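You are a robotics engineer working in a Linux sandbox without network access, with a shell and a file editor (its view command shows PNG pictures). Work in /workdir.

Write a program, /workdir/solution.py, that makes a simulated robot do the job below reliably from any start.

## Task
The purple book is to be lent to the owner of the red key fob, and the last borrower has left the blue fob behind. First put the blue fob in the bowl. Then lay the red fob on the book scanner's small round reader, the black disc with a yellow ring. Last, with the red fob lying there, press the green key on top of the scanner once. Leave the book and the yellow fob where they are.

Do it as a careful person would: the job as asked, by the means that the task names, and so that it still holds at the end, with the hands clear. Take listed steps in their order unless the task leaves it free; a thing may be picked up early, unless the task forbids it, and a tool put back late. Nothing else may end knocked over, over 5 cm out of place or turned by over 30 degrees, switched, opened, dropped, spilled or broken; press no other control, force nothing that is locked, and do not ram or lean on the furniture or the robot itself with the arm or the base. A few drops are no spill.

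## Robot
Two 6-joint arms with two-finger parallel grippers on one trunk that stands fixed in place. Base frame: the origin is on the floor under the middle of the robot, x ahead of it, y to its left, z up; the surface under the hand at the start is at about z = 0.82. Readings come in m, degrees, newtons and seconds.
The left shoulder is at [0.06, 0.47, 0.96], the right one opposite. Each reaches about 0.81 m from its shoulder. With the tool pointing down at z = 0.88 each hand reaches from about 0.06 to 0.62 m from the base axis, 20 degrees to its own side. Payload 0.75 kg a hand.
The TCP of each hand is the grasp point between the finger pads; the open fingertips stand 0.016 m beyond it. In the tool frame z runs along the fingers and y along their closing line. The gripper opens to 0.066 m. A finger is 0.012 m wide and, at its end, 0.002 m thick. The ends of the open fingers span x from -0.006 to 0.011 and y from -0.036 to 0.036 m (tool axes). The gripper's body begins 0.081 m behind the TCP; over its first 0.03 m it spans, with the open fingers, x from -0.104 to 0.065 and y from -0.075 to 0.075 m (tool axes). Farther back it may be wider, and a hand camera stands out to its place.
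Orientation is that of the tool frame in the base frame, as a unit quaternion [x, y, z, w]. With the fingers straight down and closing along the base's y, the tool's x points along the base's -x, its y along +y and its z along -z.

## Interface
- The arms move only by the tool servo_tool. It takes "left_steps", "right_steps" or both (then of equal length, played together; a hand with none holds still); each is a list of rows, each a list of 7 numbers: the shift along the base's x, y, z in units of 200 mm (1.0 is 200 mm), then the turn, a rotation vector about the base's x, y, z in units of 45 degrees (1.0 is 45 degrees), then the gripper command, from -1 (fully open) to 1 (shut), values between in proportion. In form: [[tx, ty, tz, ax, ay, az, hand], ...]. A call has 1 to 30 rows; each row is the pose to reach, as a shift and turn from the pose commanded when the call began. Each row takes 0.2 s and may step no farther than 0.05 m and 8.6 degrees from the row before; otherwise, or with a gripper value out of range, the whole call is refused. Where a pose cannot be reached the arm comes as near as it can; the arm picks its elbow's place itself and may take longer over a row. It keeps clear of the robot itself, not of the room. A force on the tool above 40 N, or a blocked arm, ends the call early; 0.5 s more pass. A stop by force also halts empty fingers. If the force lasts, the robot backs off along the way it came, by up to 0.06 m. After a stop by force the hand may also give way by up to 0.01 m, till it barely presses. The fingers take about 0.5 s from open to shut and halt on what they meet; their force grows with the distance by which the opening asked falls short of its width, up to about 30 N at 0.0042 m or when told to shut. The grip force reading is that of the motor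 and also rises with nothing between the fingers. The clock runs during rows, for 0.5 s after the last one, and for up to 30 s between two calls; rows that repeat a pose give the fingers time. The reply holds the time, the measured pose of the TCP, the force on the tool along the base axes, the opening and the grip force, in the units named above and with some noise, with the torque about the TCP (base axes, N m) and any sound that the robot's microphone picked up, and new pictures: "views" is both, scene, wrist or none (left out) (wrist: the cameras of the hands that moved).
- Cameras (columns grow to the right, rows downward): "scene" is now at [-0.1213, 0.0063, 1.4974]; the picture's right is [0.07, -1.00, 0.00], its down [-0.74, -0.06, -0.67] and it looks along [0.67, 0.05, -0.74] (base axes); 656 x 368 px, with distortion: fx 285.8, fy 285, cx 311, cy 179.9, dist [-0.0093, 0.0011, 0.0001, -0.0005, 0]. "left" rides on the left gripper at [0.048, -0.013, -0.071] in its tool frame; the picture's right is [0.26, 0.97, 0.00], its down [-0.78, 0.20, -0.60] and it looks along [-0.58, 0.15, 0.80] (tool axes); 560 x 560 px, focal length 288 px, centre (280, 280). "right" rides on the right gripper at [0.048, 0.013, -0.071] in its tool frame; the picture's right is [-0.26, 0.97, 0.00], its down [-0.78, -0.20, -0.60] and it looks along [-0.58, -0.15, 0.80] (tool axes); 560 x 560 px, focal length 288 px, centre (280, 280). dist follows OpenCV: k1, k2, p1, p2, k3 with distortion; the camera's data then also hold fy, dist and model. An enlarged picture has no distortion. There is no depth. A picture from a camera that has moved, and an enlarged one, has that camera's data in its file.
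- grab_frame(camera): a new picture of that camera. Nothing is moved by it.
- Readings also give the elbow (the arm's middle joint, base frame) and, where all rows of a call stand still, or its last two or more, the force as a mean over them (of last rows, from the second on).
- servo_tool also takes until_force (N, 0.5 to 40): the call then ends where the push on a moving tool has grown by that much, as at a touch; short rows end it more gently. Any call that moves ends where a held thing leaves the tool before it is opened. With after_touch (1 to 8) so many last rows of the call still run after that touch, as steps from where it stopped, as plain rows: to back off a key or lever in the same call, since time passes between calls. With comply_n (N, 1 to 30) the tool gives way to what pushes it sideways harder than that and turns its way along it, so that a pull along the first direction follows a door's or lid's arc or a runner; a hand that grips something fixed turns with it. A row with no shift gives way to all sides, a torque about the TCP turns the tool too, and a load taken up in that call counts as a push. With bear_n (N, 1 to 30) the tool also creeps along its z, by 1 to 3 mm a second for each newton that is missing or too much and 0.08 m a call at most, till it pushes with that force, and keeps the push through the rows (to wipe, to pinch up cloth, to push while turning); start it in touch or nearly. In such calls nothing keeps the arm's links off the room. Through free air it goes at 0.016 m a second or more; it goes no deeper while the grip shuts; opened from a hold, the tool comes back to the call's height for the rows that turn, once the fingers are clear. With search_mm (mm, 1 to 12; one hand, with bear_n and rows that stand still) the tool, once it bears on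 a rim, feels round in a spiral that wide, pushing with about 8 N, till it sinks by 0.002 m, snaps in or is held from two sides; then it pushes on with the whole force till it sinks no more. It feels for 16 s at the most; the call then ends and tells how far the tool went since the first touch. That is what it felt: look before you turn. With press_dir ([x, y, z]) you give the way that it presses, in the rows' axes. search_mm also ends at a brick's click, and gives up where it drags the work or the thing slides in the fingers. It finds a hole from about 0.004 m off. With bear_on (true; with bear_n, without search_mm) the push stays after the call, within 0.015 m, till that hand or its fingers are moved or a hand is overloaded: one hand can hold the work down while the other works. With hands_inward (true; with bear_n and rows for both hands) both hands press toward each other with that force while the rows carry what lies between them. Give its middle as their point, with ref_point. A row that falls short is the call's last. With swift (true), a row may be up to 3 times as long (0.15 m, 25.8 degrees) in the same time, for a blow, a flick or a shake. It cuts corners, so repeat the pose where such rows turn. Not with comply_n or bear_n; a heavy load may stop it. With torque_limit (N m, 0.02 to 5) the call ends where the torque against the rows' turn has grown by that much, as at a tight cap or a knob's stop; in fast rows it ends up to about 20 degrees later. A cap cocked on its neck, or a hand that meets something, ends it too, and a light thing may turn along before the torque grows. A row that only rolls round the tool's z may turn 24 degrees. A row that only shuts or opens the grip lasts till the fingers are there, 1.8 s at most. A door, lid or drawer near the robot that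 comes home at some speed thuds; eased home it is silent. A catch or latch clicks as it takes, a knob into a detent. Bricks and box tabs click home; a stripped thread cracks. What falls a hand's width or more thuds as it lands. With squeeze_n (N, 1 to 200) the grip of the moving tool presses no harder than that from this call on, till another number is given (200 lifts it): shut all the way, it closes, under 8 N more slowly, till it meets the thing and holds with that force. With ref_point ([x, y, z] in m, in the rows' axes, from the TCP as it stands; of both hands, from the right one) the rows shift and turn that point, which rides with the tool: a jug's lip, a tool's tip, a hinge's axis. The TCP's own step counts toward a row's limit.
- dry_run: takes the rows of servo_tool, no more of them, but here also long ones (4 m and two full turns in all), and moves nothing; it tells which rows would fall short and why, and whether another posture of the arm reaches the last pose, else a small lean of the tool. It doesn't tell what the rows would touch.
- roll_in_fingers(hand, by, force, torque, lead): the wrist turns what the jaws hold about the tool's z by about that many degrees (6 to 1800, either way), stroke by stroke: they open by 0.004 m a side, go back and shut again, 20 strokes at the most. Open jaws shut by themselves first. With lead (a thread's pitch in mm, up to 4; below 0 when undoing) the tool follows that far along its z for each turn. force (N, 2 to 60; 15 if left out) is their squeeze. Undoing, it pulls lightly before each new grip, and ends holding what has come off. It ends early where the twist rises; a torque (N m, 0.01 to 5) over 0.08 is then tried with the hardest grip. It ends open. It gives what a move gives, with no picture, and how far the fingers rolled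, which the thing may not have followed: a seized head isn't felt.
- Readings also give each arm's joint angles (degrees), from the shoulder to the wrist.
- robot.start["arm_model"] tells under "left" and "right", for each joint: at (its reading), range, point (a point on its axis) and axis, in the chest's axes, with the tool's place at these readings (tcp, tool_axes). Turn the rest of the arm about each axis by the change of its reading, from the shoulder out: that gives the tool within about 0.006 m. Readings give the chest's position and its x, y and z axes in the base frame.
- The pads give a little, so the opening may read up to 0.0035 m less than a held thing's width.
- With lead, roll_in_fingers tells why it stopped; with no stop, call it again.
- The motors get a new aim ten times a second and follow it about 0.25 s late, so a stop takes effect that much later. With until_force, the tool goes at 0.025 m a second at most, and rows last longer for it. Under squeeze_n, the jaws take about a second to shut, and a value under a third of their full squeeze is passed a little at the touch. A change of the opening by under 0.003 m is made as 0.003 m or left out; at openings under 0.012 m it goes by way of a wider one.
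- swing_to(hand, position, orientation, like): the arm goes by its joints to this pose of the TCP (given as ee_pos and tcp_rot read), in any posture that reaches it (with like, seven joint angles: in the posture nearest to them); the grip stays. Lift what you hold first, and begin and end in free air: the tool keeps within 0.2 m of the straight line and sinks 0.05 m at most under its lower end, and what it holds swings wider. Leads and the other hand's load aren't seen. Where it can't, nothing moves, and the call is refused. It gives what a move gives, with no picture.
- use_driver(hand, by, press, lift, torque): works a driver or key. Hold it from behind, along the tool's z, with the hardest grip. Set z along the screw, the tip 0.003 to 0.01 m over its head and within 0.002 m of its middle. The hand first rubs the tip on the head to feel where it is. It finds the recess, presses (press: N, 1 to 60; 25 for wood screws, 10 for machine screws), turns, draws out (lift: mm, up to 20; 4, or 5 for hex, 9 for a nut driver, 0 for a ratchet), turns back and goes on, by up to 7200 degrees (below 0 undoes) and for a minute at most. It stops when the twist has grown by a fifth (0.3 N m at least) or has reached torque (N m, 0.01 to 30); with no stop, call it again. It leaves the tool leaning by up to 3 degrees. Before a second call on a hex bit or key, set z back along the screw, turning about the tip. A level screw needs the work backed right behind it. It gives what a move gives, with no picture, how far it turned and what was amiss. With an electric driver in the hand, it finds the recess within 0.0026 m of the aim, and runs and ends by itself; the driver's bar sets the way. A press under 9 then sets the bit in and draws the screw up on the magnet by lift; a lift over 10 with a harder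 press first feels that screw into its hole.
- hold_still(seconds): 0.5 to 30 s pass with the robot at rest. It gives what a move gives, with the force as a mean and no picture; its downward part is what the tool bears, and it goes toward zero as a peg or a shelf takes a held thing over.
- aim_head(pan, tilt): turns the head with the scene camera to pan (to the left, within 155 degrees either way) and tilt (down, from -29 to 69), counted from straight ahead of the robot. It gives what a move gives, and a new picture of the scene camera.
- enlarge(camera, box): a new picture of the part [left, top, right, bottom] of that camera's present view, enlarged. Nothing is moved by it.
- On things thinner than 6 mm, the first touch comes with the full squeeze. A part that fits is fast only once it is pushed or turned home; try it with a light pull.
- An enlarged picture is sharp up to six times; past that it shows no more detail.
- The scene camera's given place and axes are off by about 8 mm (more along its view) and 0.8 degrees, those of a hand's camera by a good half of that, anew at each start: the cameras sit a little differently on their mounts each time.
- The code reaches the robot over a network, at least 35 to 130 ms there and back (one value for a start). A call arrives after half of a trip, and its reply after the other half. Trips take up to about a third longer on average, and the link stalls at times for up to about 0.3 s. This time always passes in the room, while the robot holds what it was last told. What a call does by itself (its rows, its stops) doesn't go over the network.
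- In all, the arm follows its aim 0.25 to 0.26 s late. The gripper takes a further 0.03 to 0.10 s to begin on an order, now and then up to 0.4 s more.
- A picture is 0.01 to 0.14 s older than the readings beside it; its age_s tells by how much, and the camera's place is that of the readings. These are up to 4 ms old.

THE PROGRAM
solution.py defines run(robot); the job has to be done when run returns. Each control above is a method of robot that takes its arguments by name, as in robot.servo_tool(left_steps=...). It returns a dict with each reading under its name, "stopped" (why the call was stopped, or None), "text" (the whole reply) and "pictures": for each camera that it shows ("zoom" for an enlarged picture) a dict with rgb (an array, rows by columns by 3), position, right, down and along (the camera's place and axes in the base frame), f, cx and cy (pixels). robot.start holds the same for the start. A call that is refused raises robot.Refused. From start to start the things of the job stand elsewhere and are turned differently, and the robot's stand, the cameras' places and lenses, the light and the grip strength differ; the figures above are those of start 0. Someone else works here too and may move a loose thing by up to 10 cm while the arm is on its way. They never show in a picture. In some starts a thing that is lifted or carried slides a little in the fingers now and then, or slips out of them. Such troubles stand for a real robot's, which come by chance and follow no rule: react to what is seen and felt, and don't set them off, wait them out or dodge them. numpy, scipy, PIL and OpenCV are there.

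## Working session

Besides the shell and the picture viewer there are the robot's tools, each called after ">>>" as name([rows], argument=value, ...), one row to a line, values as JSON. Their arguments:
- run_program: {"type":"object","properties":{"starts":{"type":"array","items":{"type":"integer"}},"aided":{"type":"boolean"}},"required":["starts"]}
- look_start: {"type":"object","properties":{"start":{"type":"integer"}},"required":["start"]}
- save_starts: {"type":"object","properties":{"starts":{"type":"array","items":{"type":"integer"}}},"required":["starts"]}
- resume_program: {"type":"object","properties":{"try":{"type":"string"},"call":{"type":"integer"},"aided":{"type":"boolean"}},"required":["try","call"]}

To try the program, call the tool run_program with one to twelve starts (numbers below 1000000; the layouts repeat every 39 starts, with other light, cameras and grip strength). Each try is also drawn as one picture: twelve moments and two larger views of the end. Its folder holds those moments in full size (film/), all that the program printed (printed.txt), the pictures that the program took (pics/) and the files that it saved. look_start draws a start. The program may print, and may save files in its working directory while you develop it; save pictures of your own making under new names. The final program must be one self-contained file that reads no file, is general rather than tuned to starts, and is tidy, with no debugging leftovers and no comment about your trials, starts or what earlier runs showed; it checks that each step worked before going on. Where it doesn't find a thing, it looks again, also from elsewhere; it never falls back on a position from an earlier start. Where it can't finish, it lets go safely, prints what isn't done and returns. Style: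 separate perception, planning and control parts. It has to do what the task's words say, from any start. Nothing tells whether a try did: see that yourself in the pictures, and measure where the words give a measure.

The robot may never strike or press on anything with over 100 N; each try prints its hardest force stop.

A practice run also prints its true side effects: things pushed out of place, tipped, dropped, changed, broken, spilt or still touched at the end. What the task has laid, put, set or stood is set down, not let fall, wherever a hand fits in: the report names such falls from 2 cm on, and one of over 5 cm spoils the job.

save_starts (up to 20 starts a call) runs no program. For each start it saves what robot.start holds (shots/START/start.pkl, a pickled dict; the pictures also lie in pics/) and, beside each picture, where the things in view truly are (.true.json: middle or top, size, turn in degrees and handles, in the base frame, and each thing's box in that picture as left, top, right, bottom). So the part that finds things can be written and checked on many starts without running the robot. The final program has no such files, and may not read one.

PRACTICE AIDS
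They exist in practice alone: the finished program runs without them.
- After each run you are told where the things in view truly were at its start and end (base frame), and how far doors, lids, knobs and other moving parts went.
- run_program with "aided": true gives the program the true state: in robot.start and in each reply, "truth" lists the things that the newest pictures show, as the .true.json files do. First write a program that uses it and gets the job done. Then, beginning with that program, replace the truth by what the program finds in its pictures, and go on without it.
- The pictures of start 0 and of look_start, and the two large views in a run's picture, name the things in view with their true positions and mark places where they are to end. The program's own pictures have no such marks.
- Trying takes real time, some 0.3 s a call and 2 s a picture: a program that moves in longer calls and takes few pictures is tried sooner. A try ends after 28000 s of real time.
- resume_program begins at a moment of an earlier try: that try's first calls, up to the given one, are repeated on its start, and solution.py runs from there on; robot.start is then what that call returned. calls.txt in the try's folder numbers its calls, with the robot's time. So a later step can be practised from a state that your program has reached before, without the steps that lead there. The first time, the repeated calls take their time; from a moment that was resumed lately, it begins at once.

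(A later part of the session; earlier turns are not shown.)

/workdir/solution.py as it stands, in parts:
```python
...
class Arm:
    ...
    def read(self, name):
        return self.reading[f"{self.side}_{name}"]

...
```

View /tmp/ends.png

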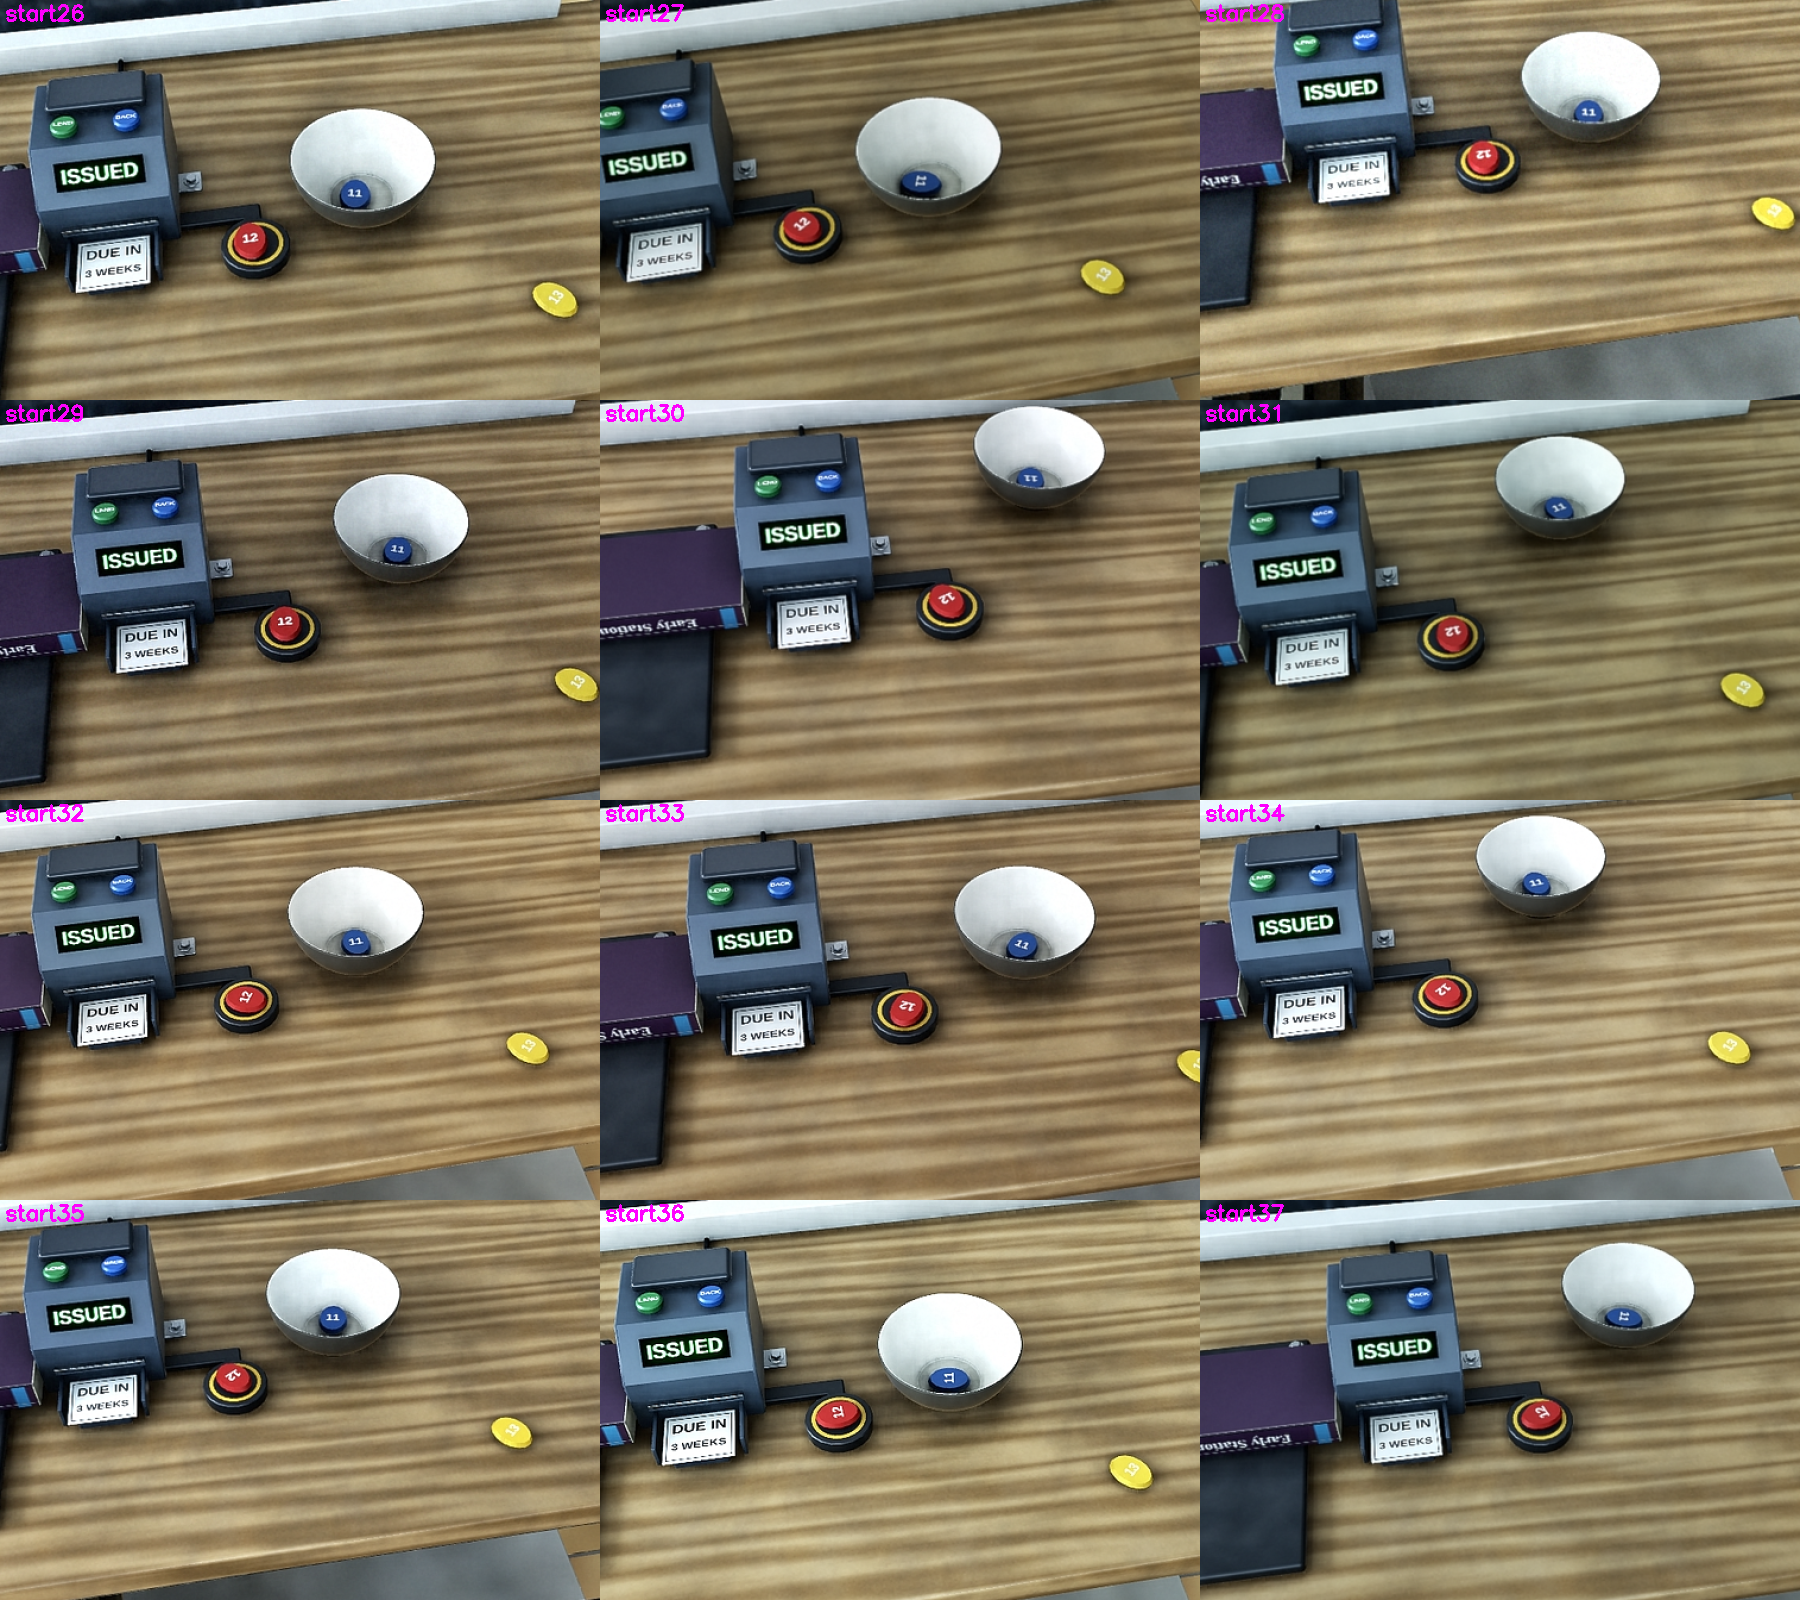

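View /workdir/runs/019_start27/film.png

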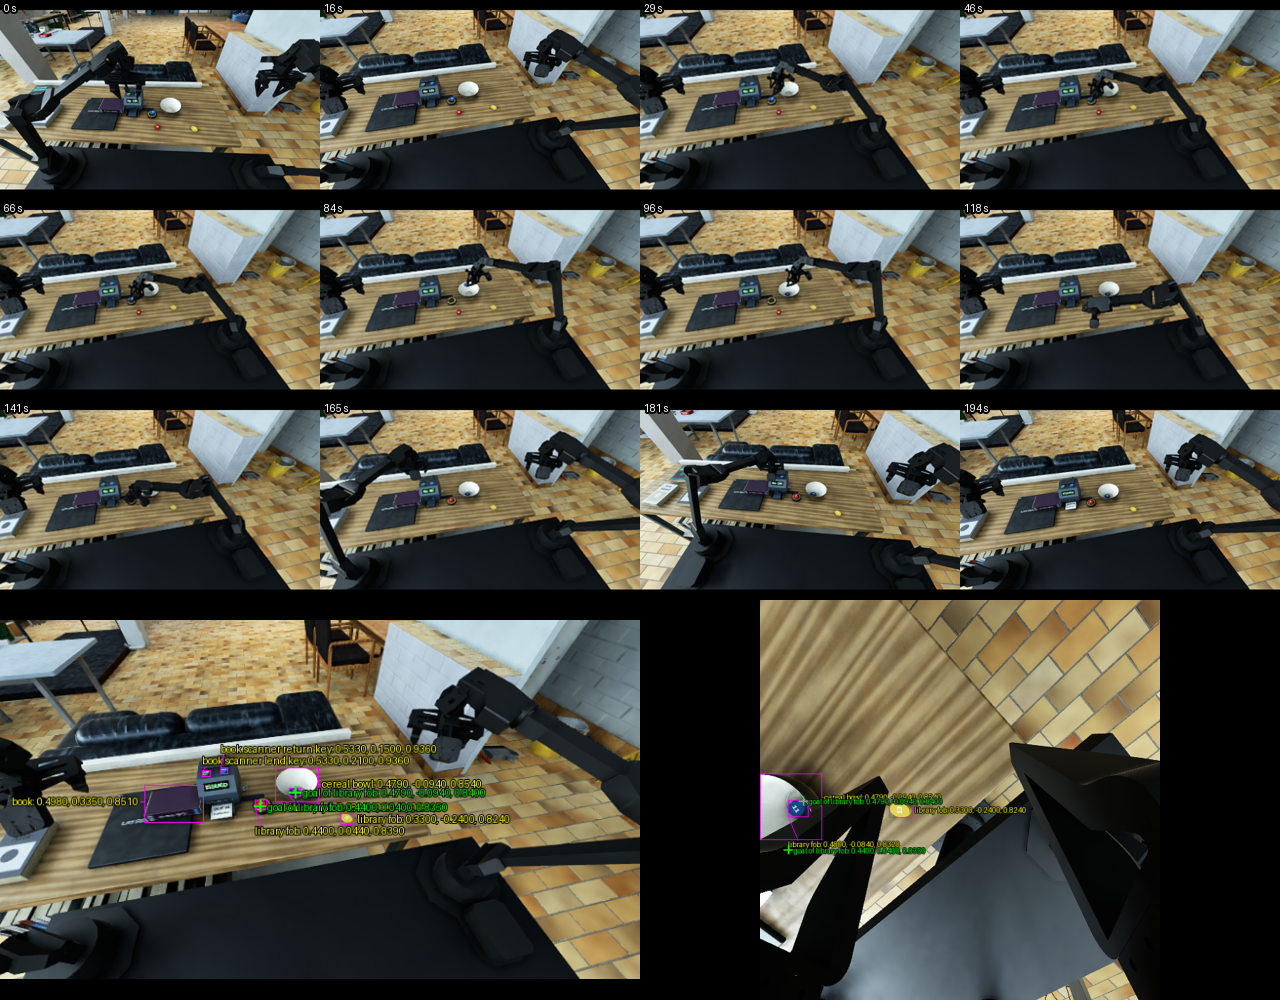

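>>> run_program(starts=[38,1001,2002,3010,4021,5035,6047,7058,8066,9079,10085,11094])

```text
start 38: the program ran to its end; ended at 149 s after 97 calls; force stops 0; side effects: none; picture: runs/020_start38/film.png
truly, at the start (base frame, m): library fob middle [0.491, 0.045, 0.839], turned -80.0 degrees; cereal bowl middle [0.502, -0.087, 0.854], turned 101.0 degrees; library fob middle [0.373, 0.028, 0.824], turned -48.0 degrees; book scanner fob reader top [0.49, 0.04, 0.835], turned -90.0 degrees; book scanner lend key middle [0.583, 0.21, 0.936], slid to -0.0 (shut 0.0, open 0.004); book scanner return key middle [0.583, 0.15, 0.936], slid to -0.0 (shut 0.0, open 0.004); library fob middle [0.38, -0.24, 0.824], turned -50.0 degrees; book middle [0.548, 0.335, 0.851], turned 90.0 degrees
truly, at the end (base frame, m): library fob middle [0.496, -0.076, 0.832], turned -91.0 degrees; cereal bowl middle [0.491, -0.082, 0.854], turned 101.0 degrees; library fob middle [0.488, 0.042, 0.839], turned -76.0 degrees; book scanner fob reader top [0.49, 0.04, 0.835], turned -90.0 degrees; book scanner lend key middle [0.583, 0.21, 0.936], slid to -0.0 (shut 0.0, open 0.004); library fob middle [0.38, -0.24, 0.824], turned -50.0 degrees; book middle [0.548, 0.335, 0.851], turned 90.0 degrees; book scanner return key middle [0.583, 0.15, 0.936], slid to -0.0 (shut 0.0, open 0.004)
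truly, parts that move: book scanner lend key slides from 0 (shut) to 4 (open) mm: -0 at the start, -0 to 3 on the way, -0 at the end; book scanner return key slides from 0 (shut) to 4 (open) mm: -0 at the start, -0 to -0 on the way, -0 at the end

start 1001: the program ran to its end; ended at 144 s after 99 calls; force stops 0; side effects: none; picture: runs/020_start1001/film.png
truly, at the start (base frame, m): library fob middle [0.44, -0.01, 0.839], turned -90.0 degrees; cereal bowl middle [0.496, -0.133, 0.854], turned 15.0 degrees; library fob middle [0.311, -0.086, 0.824], turned -140.0 degrees; book scanner fob reader top [0.44, -0.01, 0.835], turned -90.0 degrees; book scanner lend key middle [0.533, 0.16, 0.936], slid to -0.0 (shut 0.0, open 0.004); book scanner return key middle [0.533, 0.1, 0.936], slid to -0.0 (shut 0.0, open 0.004); book middle [0.498, 0.285, 0.851], turned 90.0 degrees; library fob middle [0.33, -0.29, 0.824], turned -50.0 degrees
truly, at the end (base frame, m): library fob middle [0.496, -0.125, 0.832], turned -101.0 degrees; cereal bowl middle [0.49, -0.129, 0.854], turned 7.0 degrees; library fob middle [0.442, -0.005, 0.839], turned -90.0 degrees; book scanner fob reader top [0.44, -0.01, 0.835], turned -90.0 degrees; book scanner lend key middle [0.533, 0.16, 0.936], slid to -0.0 (shut 0.0, open 0.004); library fob middle [0.33, -0.29, 0.824], turned -50.0 degrees; book middle [0.498, 0.285, 0.851], turned 90.0 degrees; book scanner return key middle [0.533, 0.1, 0.936], slid to -0.0 (shut 0.0, open 0.004); book middle [0.4, 0.75, 0.835], turned -89.0 degrees
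truly, parts that move: book scanner lend key slides from 0 (shut) to 4 (open) mm: -0 at the start, -0 to 4 on the way, -0 at the end; book scanner return key slides from 0 (shut) to 4 (open) mm: -0 at the start, -0 to -0 on the way, -0 at the end

start 2002: the program ran to its end; ended at 166 s after 104 calls; force stops 0; side effects: none; picture: runs/020_start2002/film.png
truly, at the start (base frame, m): library fob middle [0.448, -0.013, 0.839], turned 17.0 degrees; cereal bowl middle [0.514, -0.135, 0.854], turned 7.0 degrees; library fob middle [0.334, -0.032, 0.824], turned 20.0 degrees; book scanner fob reader top [0.44, -0.01, 0.835], turned -90.0 degrees; book scanner lend key middle [0.533, 0.16, 0.936], slid to -0.0 (shut 0.0, open 0.004); book scanner return key middle [0.533, 0.1, 0.936], slid to -0.0 (shut 0.0, open 0.004); library fob middle [0.33, -0.29, 0.824], turned -50.0 degrees; book middle [0.498, 0.285, 0.851], turned 90.0 degrees
truly, at the end (base frame, m): library fob middle [0.519, -0.135, 0.832], turned 3.0 degrees; cereal bowl middle [0.518, -0.136, 0.854], turned 7.0 degrees; library fob middle [0.44, -0.009, 0.839], turned -10.0 degrees; book scanner fob reader top [0.44, -0.01, 0.835], turned -90.0 degrees; book scanner lend key middle [0.533, 0.16, 0.936], slid to -0.0 (shut 0.0, open 0.004); library fob middle [0.33, -0.29, 0.824], turned -50.0 degrees; book middle [0.498, 0.285, 0.851], turned 90.0 degrees; book scanner return key middle [0.533, 0.1, 0.936], slid to -0.0 (shut 0.0, open 0.004)
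truly, parts that move: book scanner lend key slides from 0 (shut) to 4 (open) mm: -0 at the start, -0 to 4 on the way, -0 at the end; book scanner return key slides from 0 (shut) to 4 (open) mm: -0 at the start, -0 to -0 on the way, -0 at the end

start 3010: the program ran to its end; ended at 161 s after 104 calls; force stops 0; side effects: none; picture: runs/020_start3010/film.png
truly, at the start (base frame, m): library fob middle [0.44, -0.01, 0.839], turned -90.0 degrees; cereal bowl middle [0.519, -0.157, 0.854], turned -106.0 degrees; library fob middle [0.331, -0.065, 0.824], turned -18.0 degrees; book scanner fob reader top [0.44, -0.01, 0.835], turned -90.0 degrees; book scanner lend key middle [0.533, 0.16, 0.936], slid to -0.0 (shut 0.0, open 0.004); book scanner return key middle [0.533, 0.1, 0.936], slid to -0.0 (shut 0.0, open 0.004); library fob middle [0.33, -0.29, 0.824], turned -50.0 degrees; book middle [0.498, 0.285, 0.851], turned 90.0 degrees
truly, at the end (base frame, m): library fob middle [0.518, -0.154, 0.832], turned -103.0 degrees; cereal bowl middle [0.517, -0.155, 0.854], turned -107.0 degrees; library fob middle [0.439, -0.007, 0.839], turned 112.0 degrees; book scanner fob reader top [0.44, -0.01, 0.835], turned -90.0 degrees; book scanner lend key middle [0.533, 0.16, 0.936], slid to -0.0 (shut 0.0, open 0.004); library fob middle [0.33, -0.29, 0.824], turned -50.0 degrees; book middle [0.498, 0.285, 0.851], turned 90.0 degrees; book scanner return key middle [0.533, 0.1, 0.936], slid to -0.0 (shut 0.0, open 0.004)
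truly, parts that move: book scanner lend key slides from 0 (shut) to 4 (open) mm: -0 at the start, -0 to 4 on the way, -0 at the end; book scanner return key slides from 0 (shut) to 4 (open) mm: -0 at the start, -0 to -0 on the way, -0 at the end

start 4021: the program ran to its end; ended at 142 s after 99 calls; force stops 0; side effects: none; picture: runs/020_start4021/film.png
truly, at the start (base frame, m): library fob middle [0.44, -0.06, 0.839], turned -90.0 degrees; cereal bowl middle [0.592, -0.188, 0.854], turned -134.0 degrees; library fob middle [0.324, -0.116, 0.824], turned -68.0 degrees; book scanner fob reader top [0.44, -0.06, 0.835], turned -90.0 degrees; book scanner lend key middle [0.533, 0.11, 0.936], slid to -0.0 (shut 0.0, open 0.004); library fob middle [0.33, -0.34, 0.824], turned -50.0 degrees; book scanner return key middle [0.533, 0.05, 0.936], slid to -0.0 (shut 0.0, open 0.004); book middle [0.4, 0.7, 0.835], turned -89.0 degrees; book middle [0.498, 0.235, 0.851], turned 90.0 degrees
truly, at the end (base frame, m): library fob middle [0.588, -0.187, 0.832], turned -112.0 degrees; cereal bowl middle [0.588, -0.187, 0.854], turned -137.0 degrees; library fob middle [0.438, -0.059, 0.839], turned -88.0 degrees; book scanner fob reader top [0.44, -0.06, 0.835], turned -90.0 degrees; book scanner lend key middle [0.533, 0.11, 0.936], slid to -0.0 (shut 0.0, open 0.004); library fob middle [0.33, -0.34, 0.824], turned -50.0 degrees; book middle [0.498, 0.235, 0.851], turned 90.0 degrees; book middle [0.4, 0.7, 0.835], turned -89.0 degrees
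truly, parts that move: book scanner lend key slides from 0 (shut) to 4 (open) mm: -0 at the start, -0 to 4 on the way, -0 at the end; book scanner return key slides from 0 (shut) to 4 (open) mm: -0 at the start, -0 to -0 on the way, -0 at the end

start 5035: the program ran to its end; ended at 153 s after 100 calls; force stops 0; side effects: none; picture: runs/020_start5035/film.png
truly, at the start (base frame, m): library fob middle [0.44, -0.06, 0.839], turned -90.0 degrees; cereal bowl middle [0.592, -0.188, 0.854], turned -134.0 degrees; library fob middle [0.324, -0.116, 0.824], turned -68.0 degrees; book scanner fob reader top [0.44, -0.06, 0.835], turned -90.0 degrees; book scanner lend key middle [0.533, 0.11, 0.936], slid to -0.0 (shut 0.0, open 0.004); library fob middle [0.33, -0.34, 0.824], turned -50.0 degrees; book scanner return key middle [0.533, 0.05, 0.936], slid to -0.0 (shut 0.0, open 0.004); book middle [0.4, 0.7, 0.835], turned -89.0 degrees; book middle [0.498, 0.235, 0.851], turned 90.0 degrees
truly, at the end (base frame, m): library fob middle [0.589, -0.186, 0.832], turned -114.0 degrees; cereal bowl middle [0.586, -0.186, 0.854], turned -139.0 degrees; library fob middle [0.438, -0.06, 0.839], turned -88.0 degrees; book scanner fob reader top [0.44, -0.06, 0.835], turned -90.0 degrees; book scanner lend key middle [0.533, 0.11, 0.936], slid to -0.0 (shut 0.0, open 0.004); library fob middle [0.33, -0.34, 0.824], turned -50.0 degrees; book middle [0.498, 0.235, 0.851], turned 90.0 degrees; book middle [0.4, 0.7, 0.835], turned -89.0 degrees
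truly, parts that move: book scanner lend key slides from 0 (shut) to 4 (open) mm: -0 at the start, -0 to 4 on the way, -0 at the end; book scanner return key slides from 0 (shut) to 4 (open) mm: -0 at the start, -0 to -0 on the way, -0 at the end

start 6047: the program ran to its end; ended at 164 s after 100 calls; force stops 0; side effects: none; picture: runs/020_start6047/film.png
truly, at the start (base frame, m): library fob middle [0.44, 0.04, 0.839], turned -90.0 degrees; cereal bowl middle [0.525, -0.085, 0.854], turned 162.0 degrees; library fob middle [0.327, -0.013, 0.824], turned 17.0 degrees; book scanner fob reader top [0.44, 0.04, 0.835], turned -90.0 degrees; book scanner lend key middle [0.533, 0.21, 0.936], slid to -0.0 (shut 0.0, open 0.004); book scanner return key middle [0.533, 0.15, 0.936], slid to -0.0 (shut 0.0, open 0.004); library fob middle [0.33, -0.24, 0.824], turned -50.0 degrees; book middle [0.498, 0.335, 0.851], turned 90.0 degrees
truly, at the end (base frame, m): library fob middle [0.534, -0.089, 0.832], turned -103.0 degrees; cereal bowl middle [0.524, -0.088, 0.854], turned 162.0 degrees; library fob middle [0.441, 0.038, 0.839], turned -20.0 degrees; book scanner fob reader top [0.44, 0.04, 0.835], turned -90.0 degrees; book scanner lend key middle [0.533, 0.21, 0.936], slid to -0.0 (shut 0.0, open 0.004); book middle [0.498, 0.335, 0.851], turned 90.0 degrees; library fob middle [0.33, -0.24, 0.824], turned -50.0 degrees; book scanner return key middle [0.533, 0.15, 0.936], slid to -0.0 (shut 0.0, open 0.004)
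truly, parts that move: book scanner lend key slides from 0 (shut) to 4 (open) mm: -0 at the start, -0 to 4 on the way, -0 at the end; book scanner return key slides from 0 (shut) to 4 (open) mm: -0 at the start, -0 to -0 on the way, -0 at the end

start 7058: the program ran to its end; ended at 150 s after 101 calls; force stops 0; side effects: none; picture: runs/020_start7058/film.png
truly, at the start (base frame, m): library fob middle [0.491, 0.045, 0.839], turned -80.0 degrees; cereal bowl middle [0.502, -0.087, 0.854], turned 101.0 degrees; library fob middle [0.373, 0.028, 0.824], turned -48.0 degrees; book scanner fob reader top [0.49, 0.04, 0.835], turned -90.0 degrees; book scanner lend key middle [0.583, 0.21, 0.936], slid to -0.0 (shut 0.0, open 0.004); book scanner return key middle [0.583, 0.15, 0.936], slid to -0.0 (shut 0.0, open 0.004); library fob middle [0.38, -0.24, 0.824], turned -50.0 degrees; book middle [0.548, 0.335, 0.851], turned 90.0 degrees
truly, at the end (base frame, m): library fob middle [0.498, -0.076, 0.832], turned -92.0 degrees; cereal bowl middle [0.495, -0.083, 0.854], turned 101.0 degrees; library fob middle [0.491, 0.043, 0.839], turned -78.0 degrees; book scanner fob reader top [0.49, 0.04, 0.835], turned -90.0 degrees; book scanner lend key middle [0.583, 0.21, 0.936], slid to -0.0 (shut 0.0, open 0.004); library fob middle [0.38, -0.24, 0.824], turned -50.0 degrees; book middle [0.548, 0.335, 0.851], turned 90.0 degrees; book scanner return key middle [0.583, 0.15, 0.936], slid to -0.0 (shut 0.0, open 0.004)
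truly, parts that move: book scanner lend key slides from 0 (shut) to 4 (open) mm: -0 at the start, -0 to 4 on the way, -0 at the end; book scanner return key slides from 0 (shut) to 4 (open) mm: -0 at the start, -0 to -0 on the way, -0 at the end

start 8066: the program ran to its end; ended at 168 s after 106 calls; force stops 0; side effects: none; picture: runs/020_start8066/film.png
truly, at the start (base frame, m): library fob middle [0.484, -0.013, 0.839], turned -79.0 degrees; cereal bowl middle [0.558, -0.137, 0.854], turned -90.0 degrees; library fob middle [0.395, -0.068, 0.824], turned -26.0 degrees; book scanner fob reader top [0.49, -0.01, 0.835], turned -90.0 degrees; book scanner lend key middle [0.583, 0.16, 0.936], slid to -0.0 (shut 0.0, open 0.004); book scanner return key middle [0.583, 0.1, 0.936], slid to -0.0 (shut 0.0, open 0.004); library fob middle [0.38, -0.29, 0.824], turned -50.0 degrees; book middle [0.548, 0.285, 0.851], turned 90.0 degrees
truly, at the end (base frame, m): library fob middle [0.554, -0.139, 0.832], turned -91.0 degrees; cereal bowl middle [0.553, -0.14, 0.854], turned -88.0 degrees; library fob middle [0.489, -0.01, 0.839], turned -28.0 degrees; book scanner fob reader top [0.49, -0.01, 0.835], turned -90.0 degrees; book scanner lend key middle [0.583, 0.16, 0.936], slid to -0.0 (shut 0.0, open 0.004); library fob middle [0.38, -0.29, 0.824], turned -50.0 degrees; book middle [0.548, 0.285, 0.851], turned 90.0 degrees
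truly, parts that move: book scanner lend key slides from 0 (shut) to 4 (open) mm: -0 at the start, -0 to 4 on the way, -0 at the end; book scanner return key slides from 0 (shut) to 4 (open) mm: -0 at the start, -0 to -0 on the way, -0 at the end

start 9079: the program ran to its end; ended at 183 s after 120 calls; force stops 0; side effects: none; picture: runs/020_start9079/film.png
truly, at the start (base frame, m): library fob middle [0.44, -0.01, 0.839], turned -90.0 degrees; cereal bowl middle [0.612, -0.15, 0.854], turned 12.0 degrees; library fob middle [0.335, -0.067, 0.824], turned 23.0 degrees; book scanner fob reader top [0.44, -0.01, 0.835], turned -90.0 degrees; book scanner lend key middle [0.533, 0.16, 0.936], slid to -0.0 (shut 0.0, open 0.004); book scanner return key middle [0.533, 0.1, 0.936], slid to -0.0 (shut 0.0, open 0.004); library fob middle [0.33, -0.29, 0.824], turned -50.0 degrees; book middle [0.498, 0.285, 0.851], turned 90.0 degrees
truly, at the end (base frame, m): library fob middle [0.615, -0.155, 0.832], turned -76.0 degrees; cereal bowl middle [0.61, -0.156, 0.854], turned 12.0 degrees; library fob middle [0.441, -0.007, 0.839], turned 99.0 degrees; book scanner fob reader top [0.44, -0.01, 0.835], turned -90.0 degrees; book scanner lend key middle [0.533, 0.16, 0.936], slid to -0.0 (shut 0.0, open 0.004); library fob middle [0.33, -0.29, 0.824], turned -50.0 degrees; book middle [0.498, 0.285, 0.851], turned 90.0 degrees; book scanner return key middle [0.533, 0.1, 0.936], slid to -0.0 (shut 0.0, open 0.004)
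truly, parts that move: book scanner lend key slides from 0 (shut) to 4 (open) mm: -0 at the start, -0 to 3.9 on the way, -0 at the end; book scanner return key slides from 0 (shut) to 4 (open) mm: -0 at the start, -0 to -0 on the way, -0 at the end
Setback: the red fob has been moved

start 10085: the program ran to its end; ended at 144 s after 98 calls; force stops 0; side effects: none; picture: runs/020_start10085/film.png
truly, at the start (base frame, m): library fob middle [0.44, 0.04, 0.839], turned -90.0 degrees; cereal bowl middle [0.464, -0.087, 0.854], turned -111.0 degrees; library fob middle [0.316, -0.001, 0.824], turned 112.0 degrees; book scanner fob reader top [0.44, 0.04, 0.835], turned -90.0 degrees; book scanner lend key middle [0.533, 0.21, 0.936], slid to -0.0 (shut 0.0, open 0.004); book scanner return key middle [0.533, 0.15, 0.936], slid to -0.0 (shut 0.0, open 0.004); book middle [0.498, 0.335, 0.851], turned 90.0 degrees; library fob middle [0.33, -0.24, 0.824], turned -50.0 degrees
truly, at the end (base frame, m): library fob middle [0.477, -0.083, 0.832], turned -101.0 degrees; cereal bowl middle [0.464, -0.084, 0.854], turned -111.0 degrees; library fob middle [0.439, 0.041, 0.839], turned 101.0 degrees; book scanner fob reader top [0.44, 0.04, 0.835], turned -90.0 degrees; book scanner lend key middle [0.533, 0.21, 0.936], slid to -0.0 (shut 0.0, open 0.004); library fob middle [0.33, -0.24, 0.824], turned -50.0 degrees; book middle [0.498, 0.335, 0.851], turned 90.0 degrees; book scanner return key middle [0.533, 0.15, 0.936], slid to -0.0 (shut 0.0, open 0.004)
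truly, parts that move: book scanner lend key slides from 0 (shut) to 4 (open) mm: -0 at the start, -0 to 4 on the way, -0 at the end; book scanner return key slides from 0 (shut) to 4 (open) mm: -0 at the start, -0 to -0 on the way, -0 at the end

start 11094: the program ran to its end; ended at 172 s after 109 calls; force stops 0; side effects: none; picture: runs/020_start11094/film.png
truly, at the start (base frame, m): library fob middle [0.44, -0.06, 0.839], turned -90.0 degrees; cereal bowl middle [0.586, -0.198, 0.854], turned 83.0 degrees; library fob middle [0.322, -0.12, 0.824], turned 93.0 degrees; book scanner fob reader top [0.44, -0.06, 0.835], turned -90.0 degrees; book scanner lend key middle [0.533, 0.11, 0.936], slid to -0.0 (shut 0.0, open 0.004); book scanner return key middle [0.533, 0.05, 0.936], slid to -0.0 (shut 0.0, open 0.004); library fob middle [0.33, -0.34, 0.824], turned -50.0 degrees; book middle [0.498, 0.235, 0.851], turned 90.0 degrees
truly, at the end (base frame, m): library fob middle [0.592, -0.197, 0.832], turned -108.0 degrees; cereal bowl middle [0.587, -0.197, 0.854], turned 83.0 degrees; library fob middle [0.441, -0.059, 0.839], turned 70.0 degrees; book scanner fob reader top [0.44, -0.06, 0.835], turned -90.0 degrees; book scanner lend key middle [0.533, 0.11, 0.936], slid to -0.0 (shut 0.0, open 0.004); library fob middle [0.33, -0.34, 0.824], turned -50.0 degrees; book middle [0.498, 0.235, 0.851], turned 90.0 degrees; book middle [0.4, 0.7, 0.835], turned -89.0 degrees
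truly, parts that move: book scanner lend key slides from 0 (shut) to 4 (open) mm: -0 at the start, -0 to 4 on the way, -0 at the end; book scanner return key slides from 0 (shut) to 4 (open) mm: -0 at the start, -0 to -0 on the way, -0 at the end
Setback: the red fob has been moved
```

```bash
cd /workdir; cmp solution.py runs/020_start38/solution.py && cmp solution.py runs/019_start26/solution.py && echo same; tail -8 solution.py; grep -H . runs/020_start*/printed.txt; python3 - <<'EOF'
import cv2,glob,numpy as np
ims=[]
for d in sorted(glob.glob('/workdir/runs/020_start*'),key=lambda s:int(s.split('start')[-1])):
    f=sorted(glob.glob(d+'/pics/*zoom*.png'))[-1]
    p=cv2.imread(f);h,w=p.shape[:2]
    p=p[int(h*.02):int(h*.92),int(w*.03):int(w*.80)]
    p=cv2.resize(p,(600,400),interpolation=cv2.INTER_AREA);cv2.putText(p,d.split('_')[-1],(5,20),0,.7,(255,0,255),2);ims.append(p)
cv2.imwrite('/tmp/ends2.png',np.vstack([np.hstack(ims[i:i+3]) for i in range(0,12,3)]))
EOF
```

```text
same


def run(robot):
    job = Job(robot)
    job.work()
    job.finish()
    for words, _ in job.open_steps():
        print(f"Not done: {words}.")
runs/020_start11094/printed.txt:Setback: the red fob has been moved
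runs/020_start9079/printed.txt:Setback: the red fob has been moved
```

View /tmp/ends2.png

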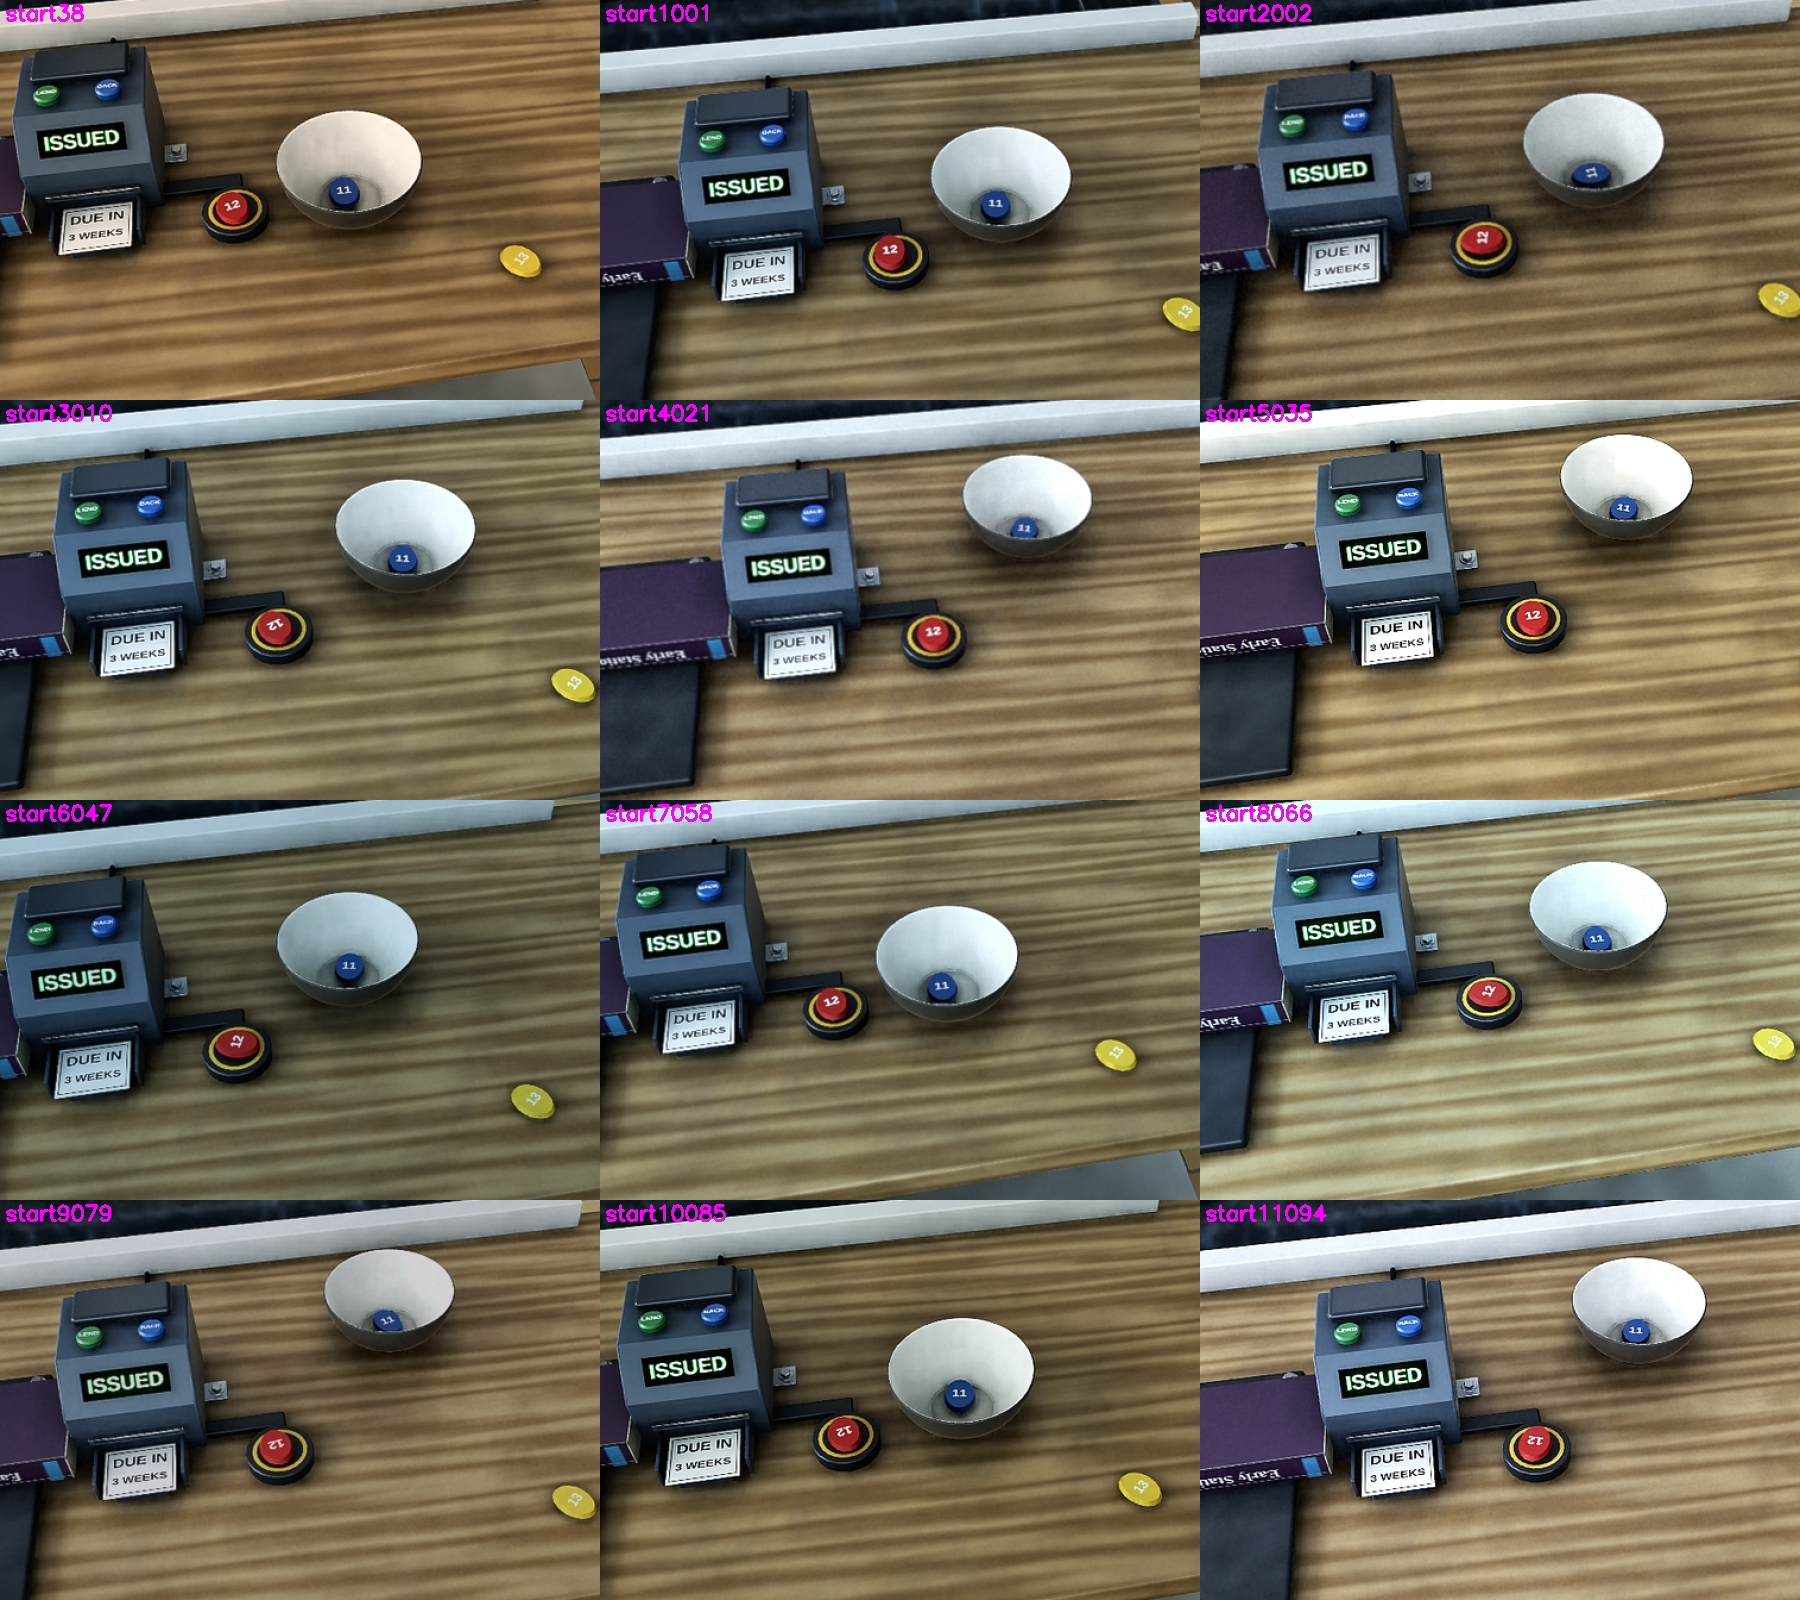

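```bash
cd /workdir && ls -la solution.py && wc -l solution.py && python3 -c "import ast;ast.parse(open('solution.py').read());print('parses')" && grep -nE "open\(|truth|pickle|imwrite|imread|np\.load|np\.save" solution.py | head; ls -d */ | head -40; for f in $(find . -name solution.py -not -path ./solution.py | sort | tail -4); do cmp -s $f solution.py && echo "same $f" || echo "differs $f"; done
```

```text
-rw-r--r-- 1 agent agent 52262 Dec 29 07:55 solution.py
1155 solution.py
parses
__pycache__/
dev/
dev_old/
pics/
runs/
shots/
start0/
same ./runs/020_start6047/solution.py
same ./runs/020_start7058/solution.py
same ./runs/020_start8066/solution.py
same ./runs/020_start9079/solution.py
```

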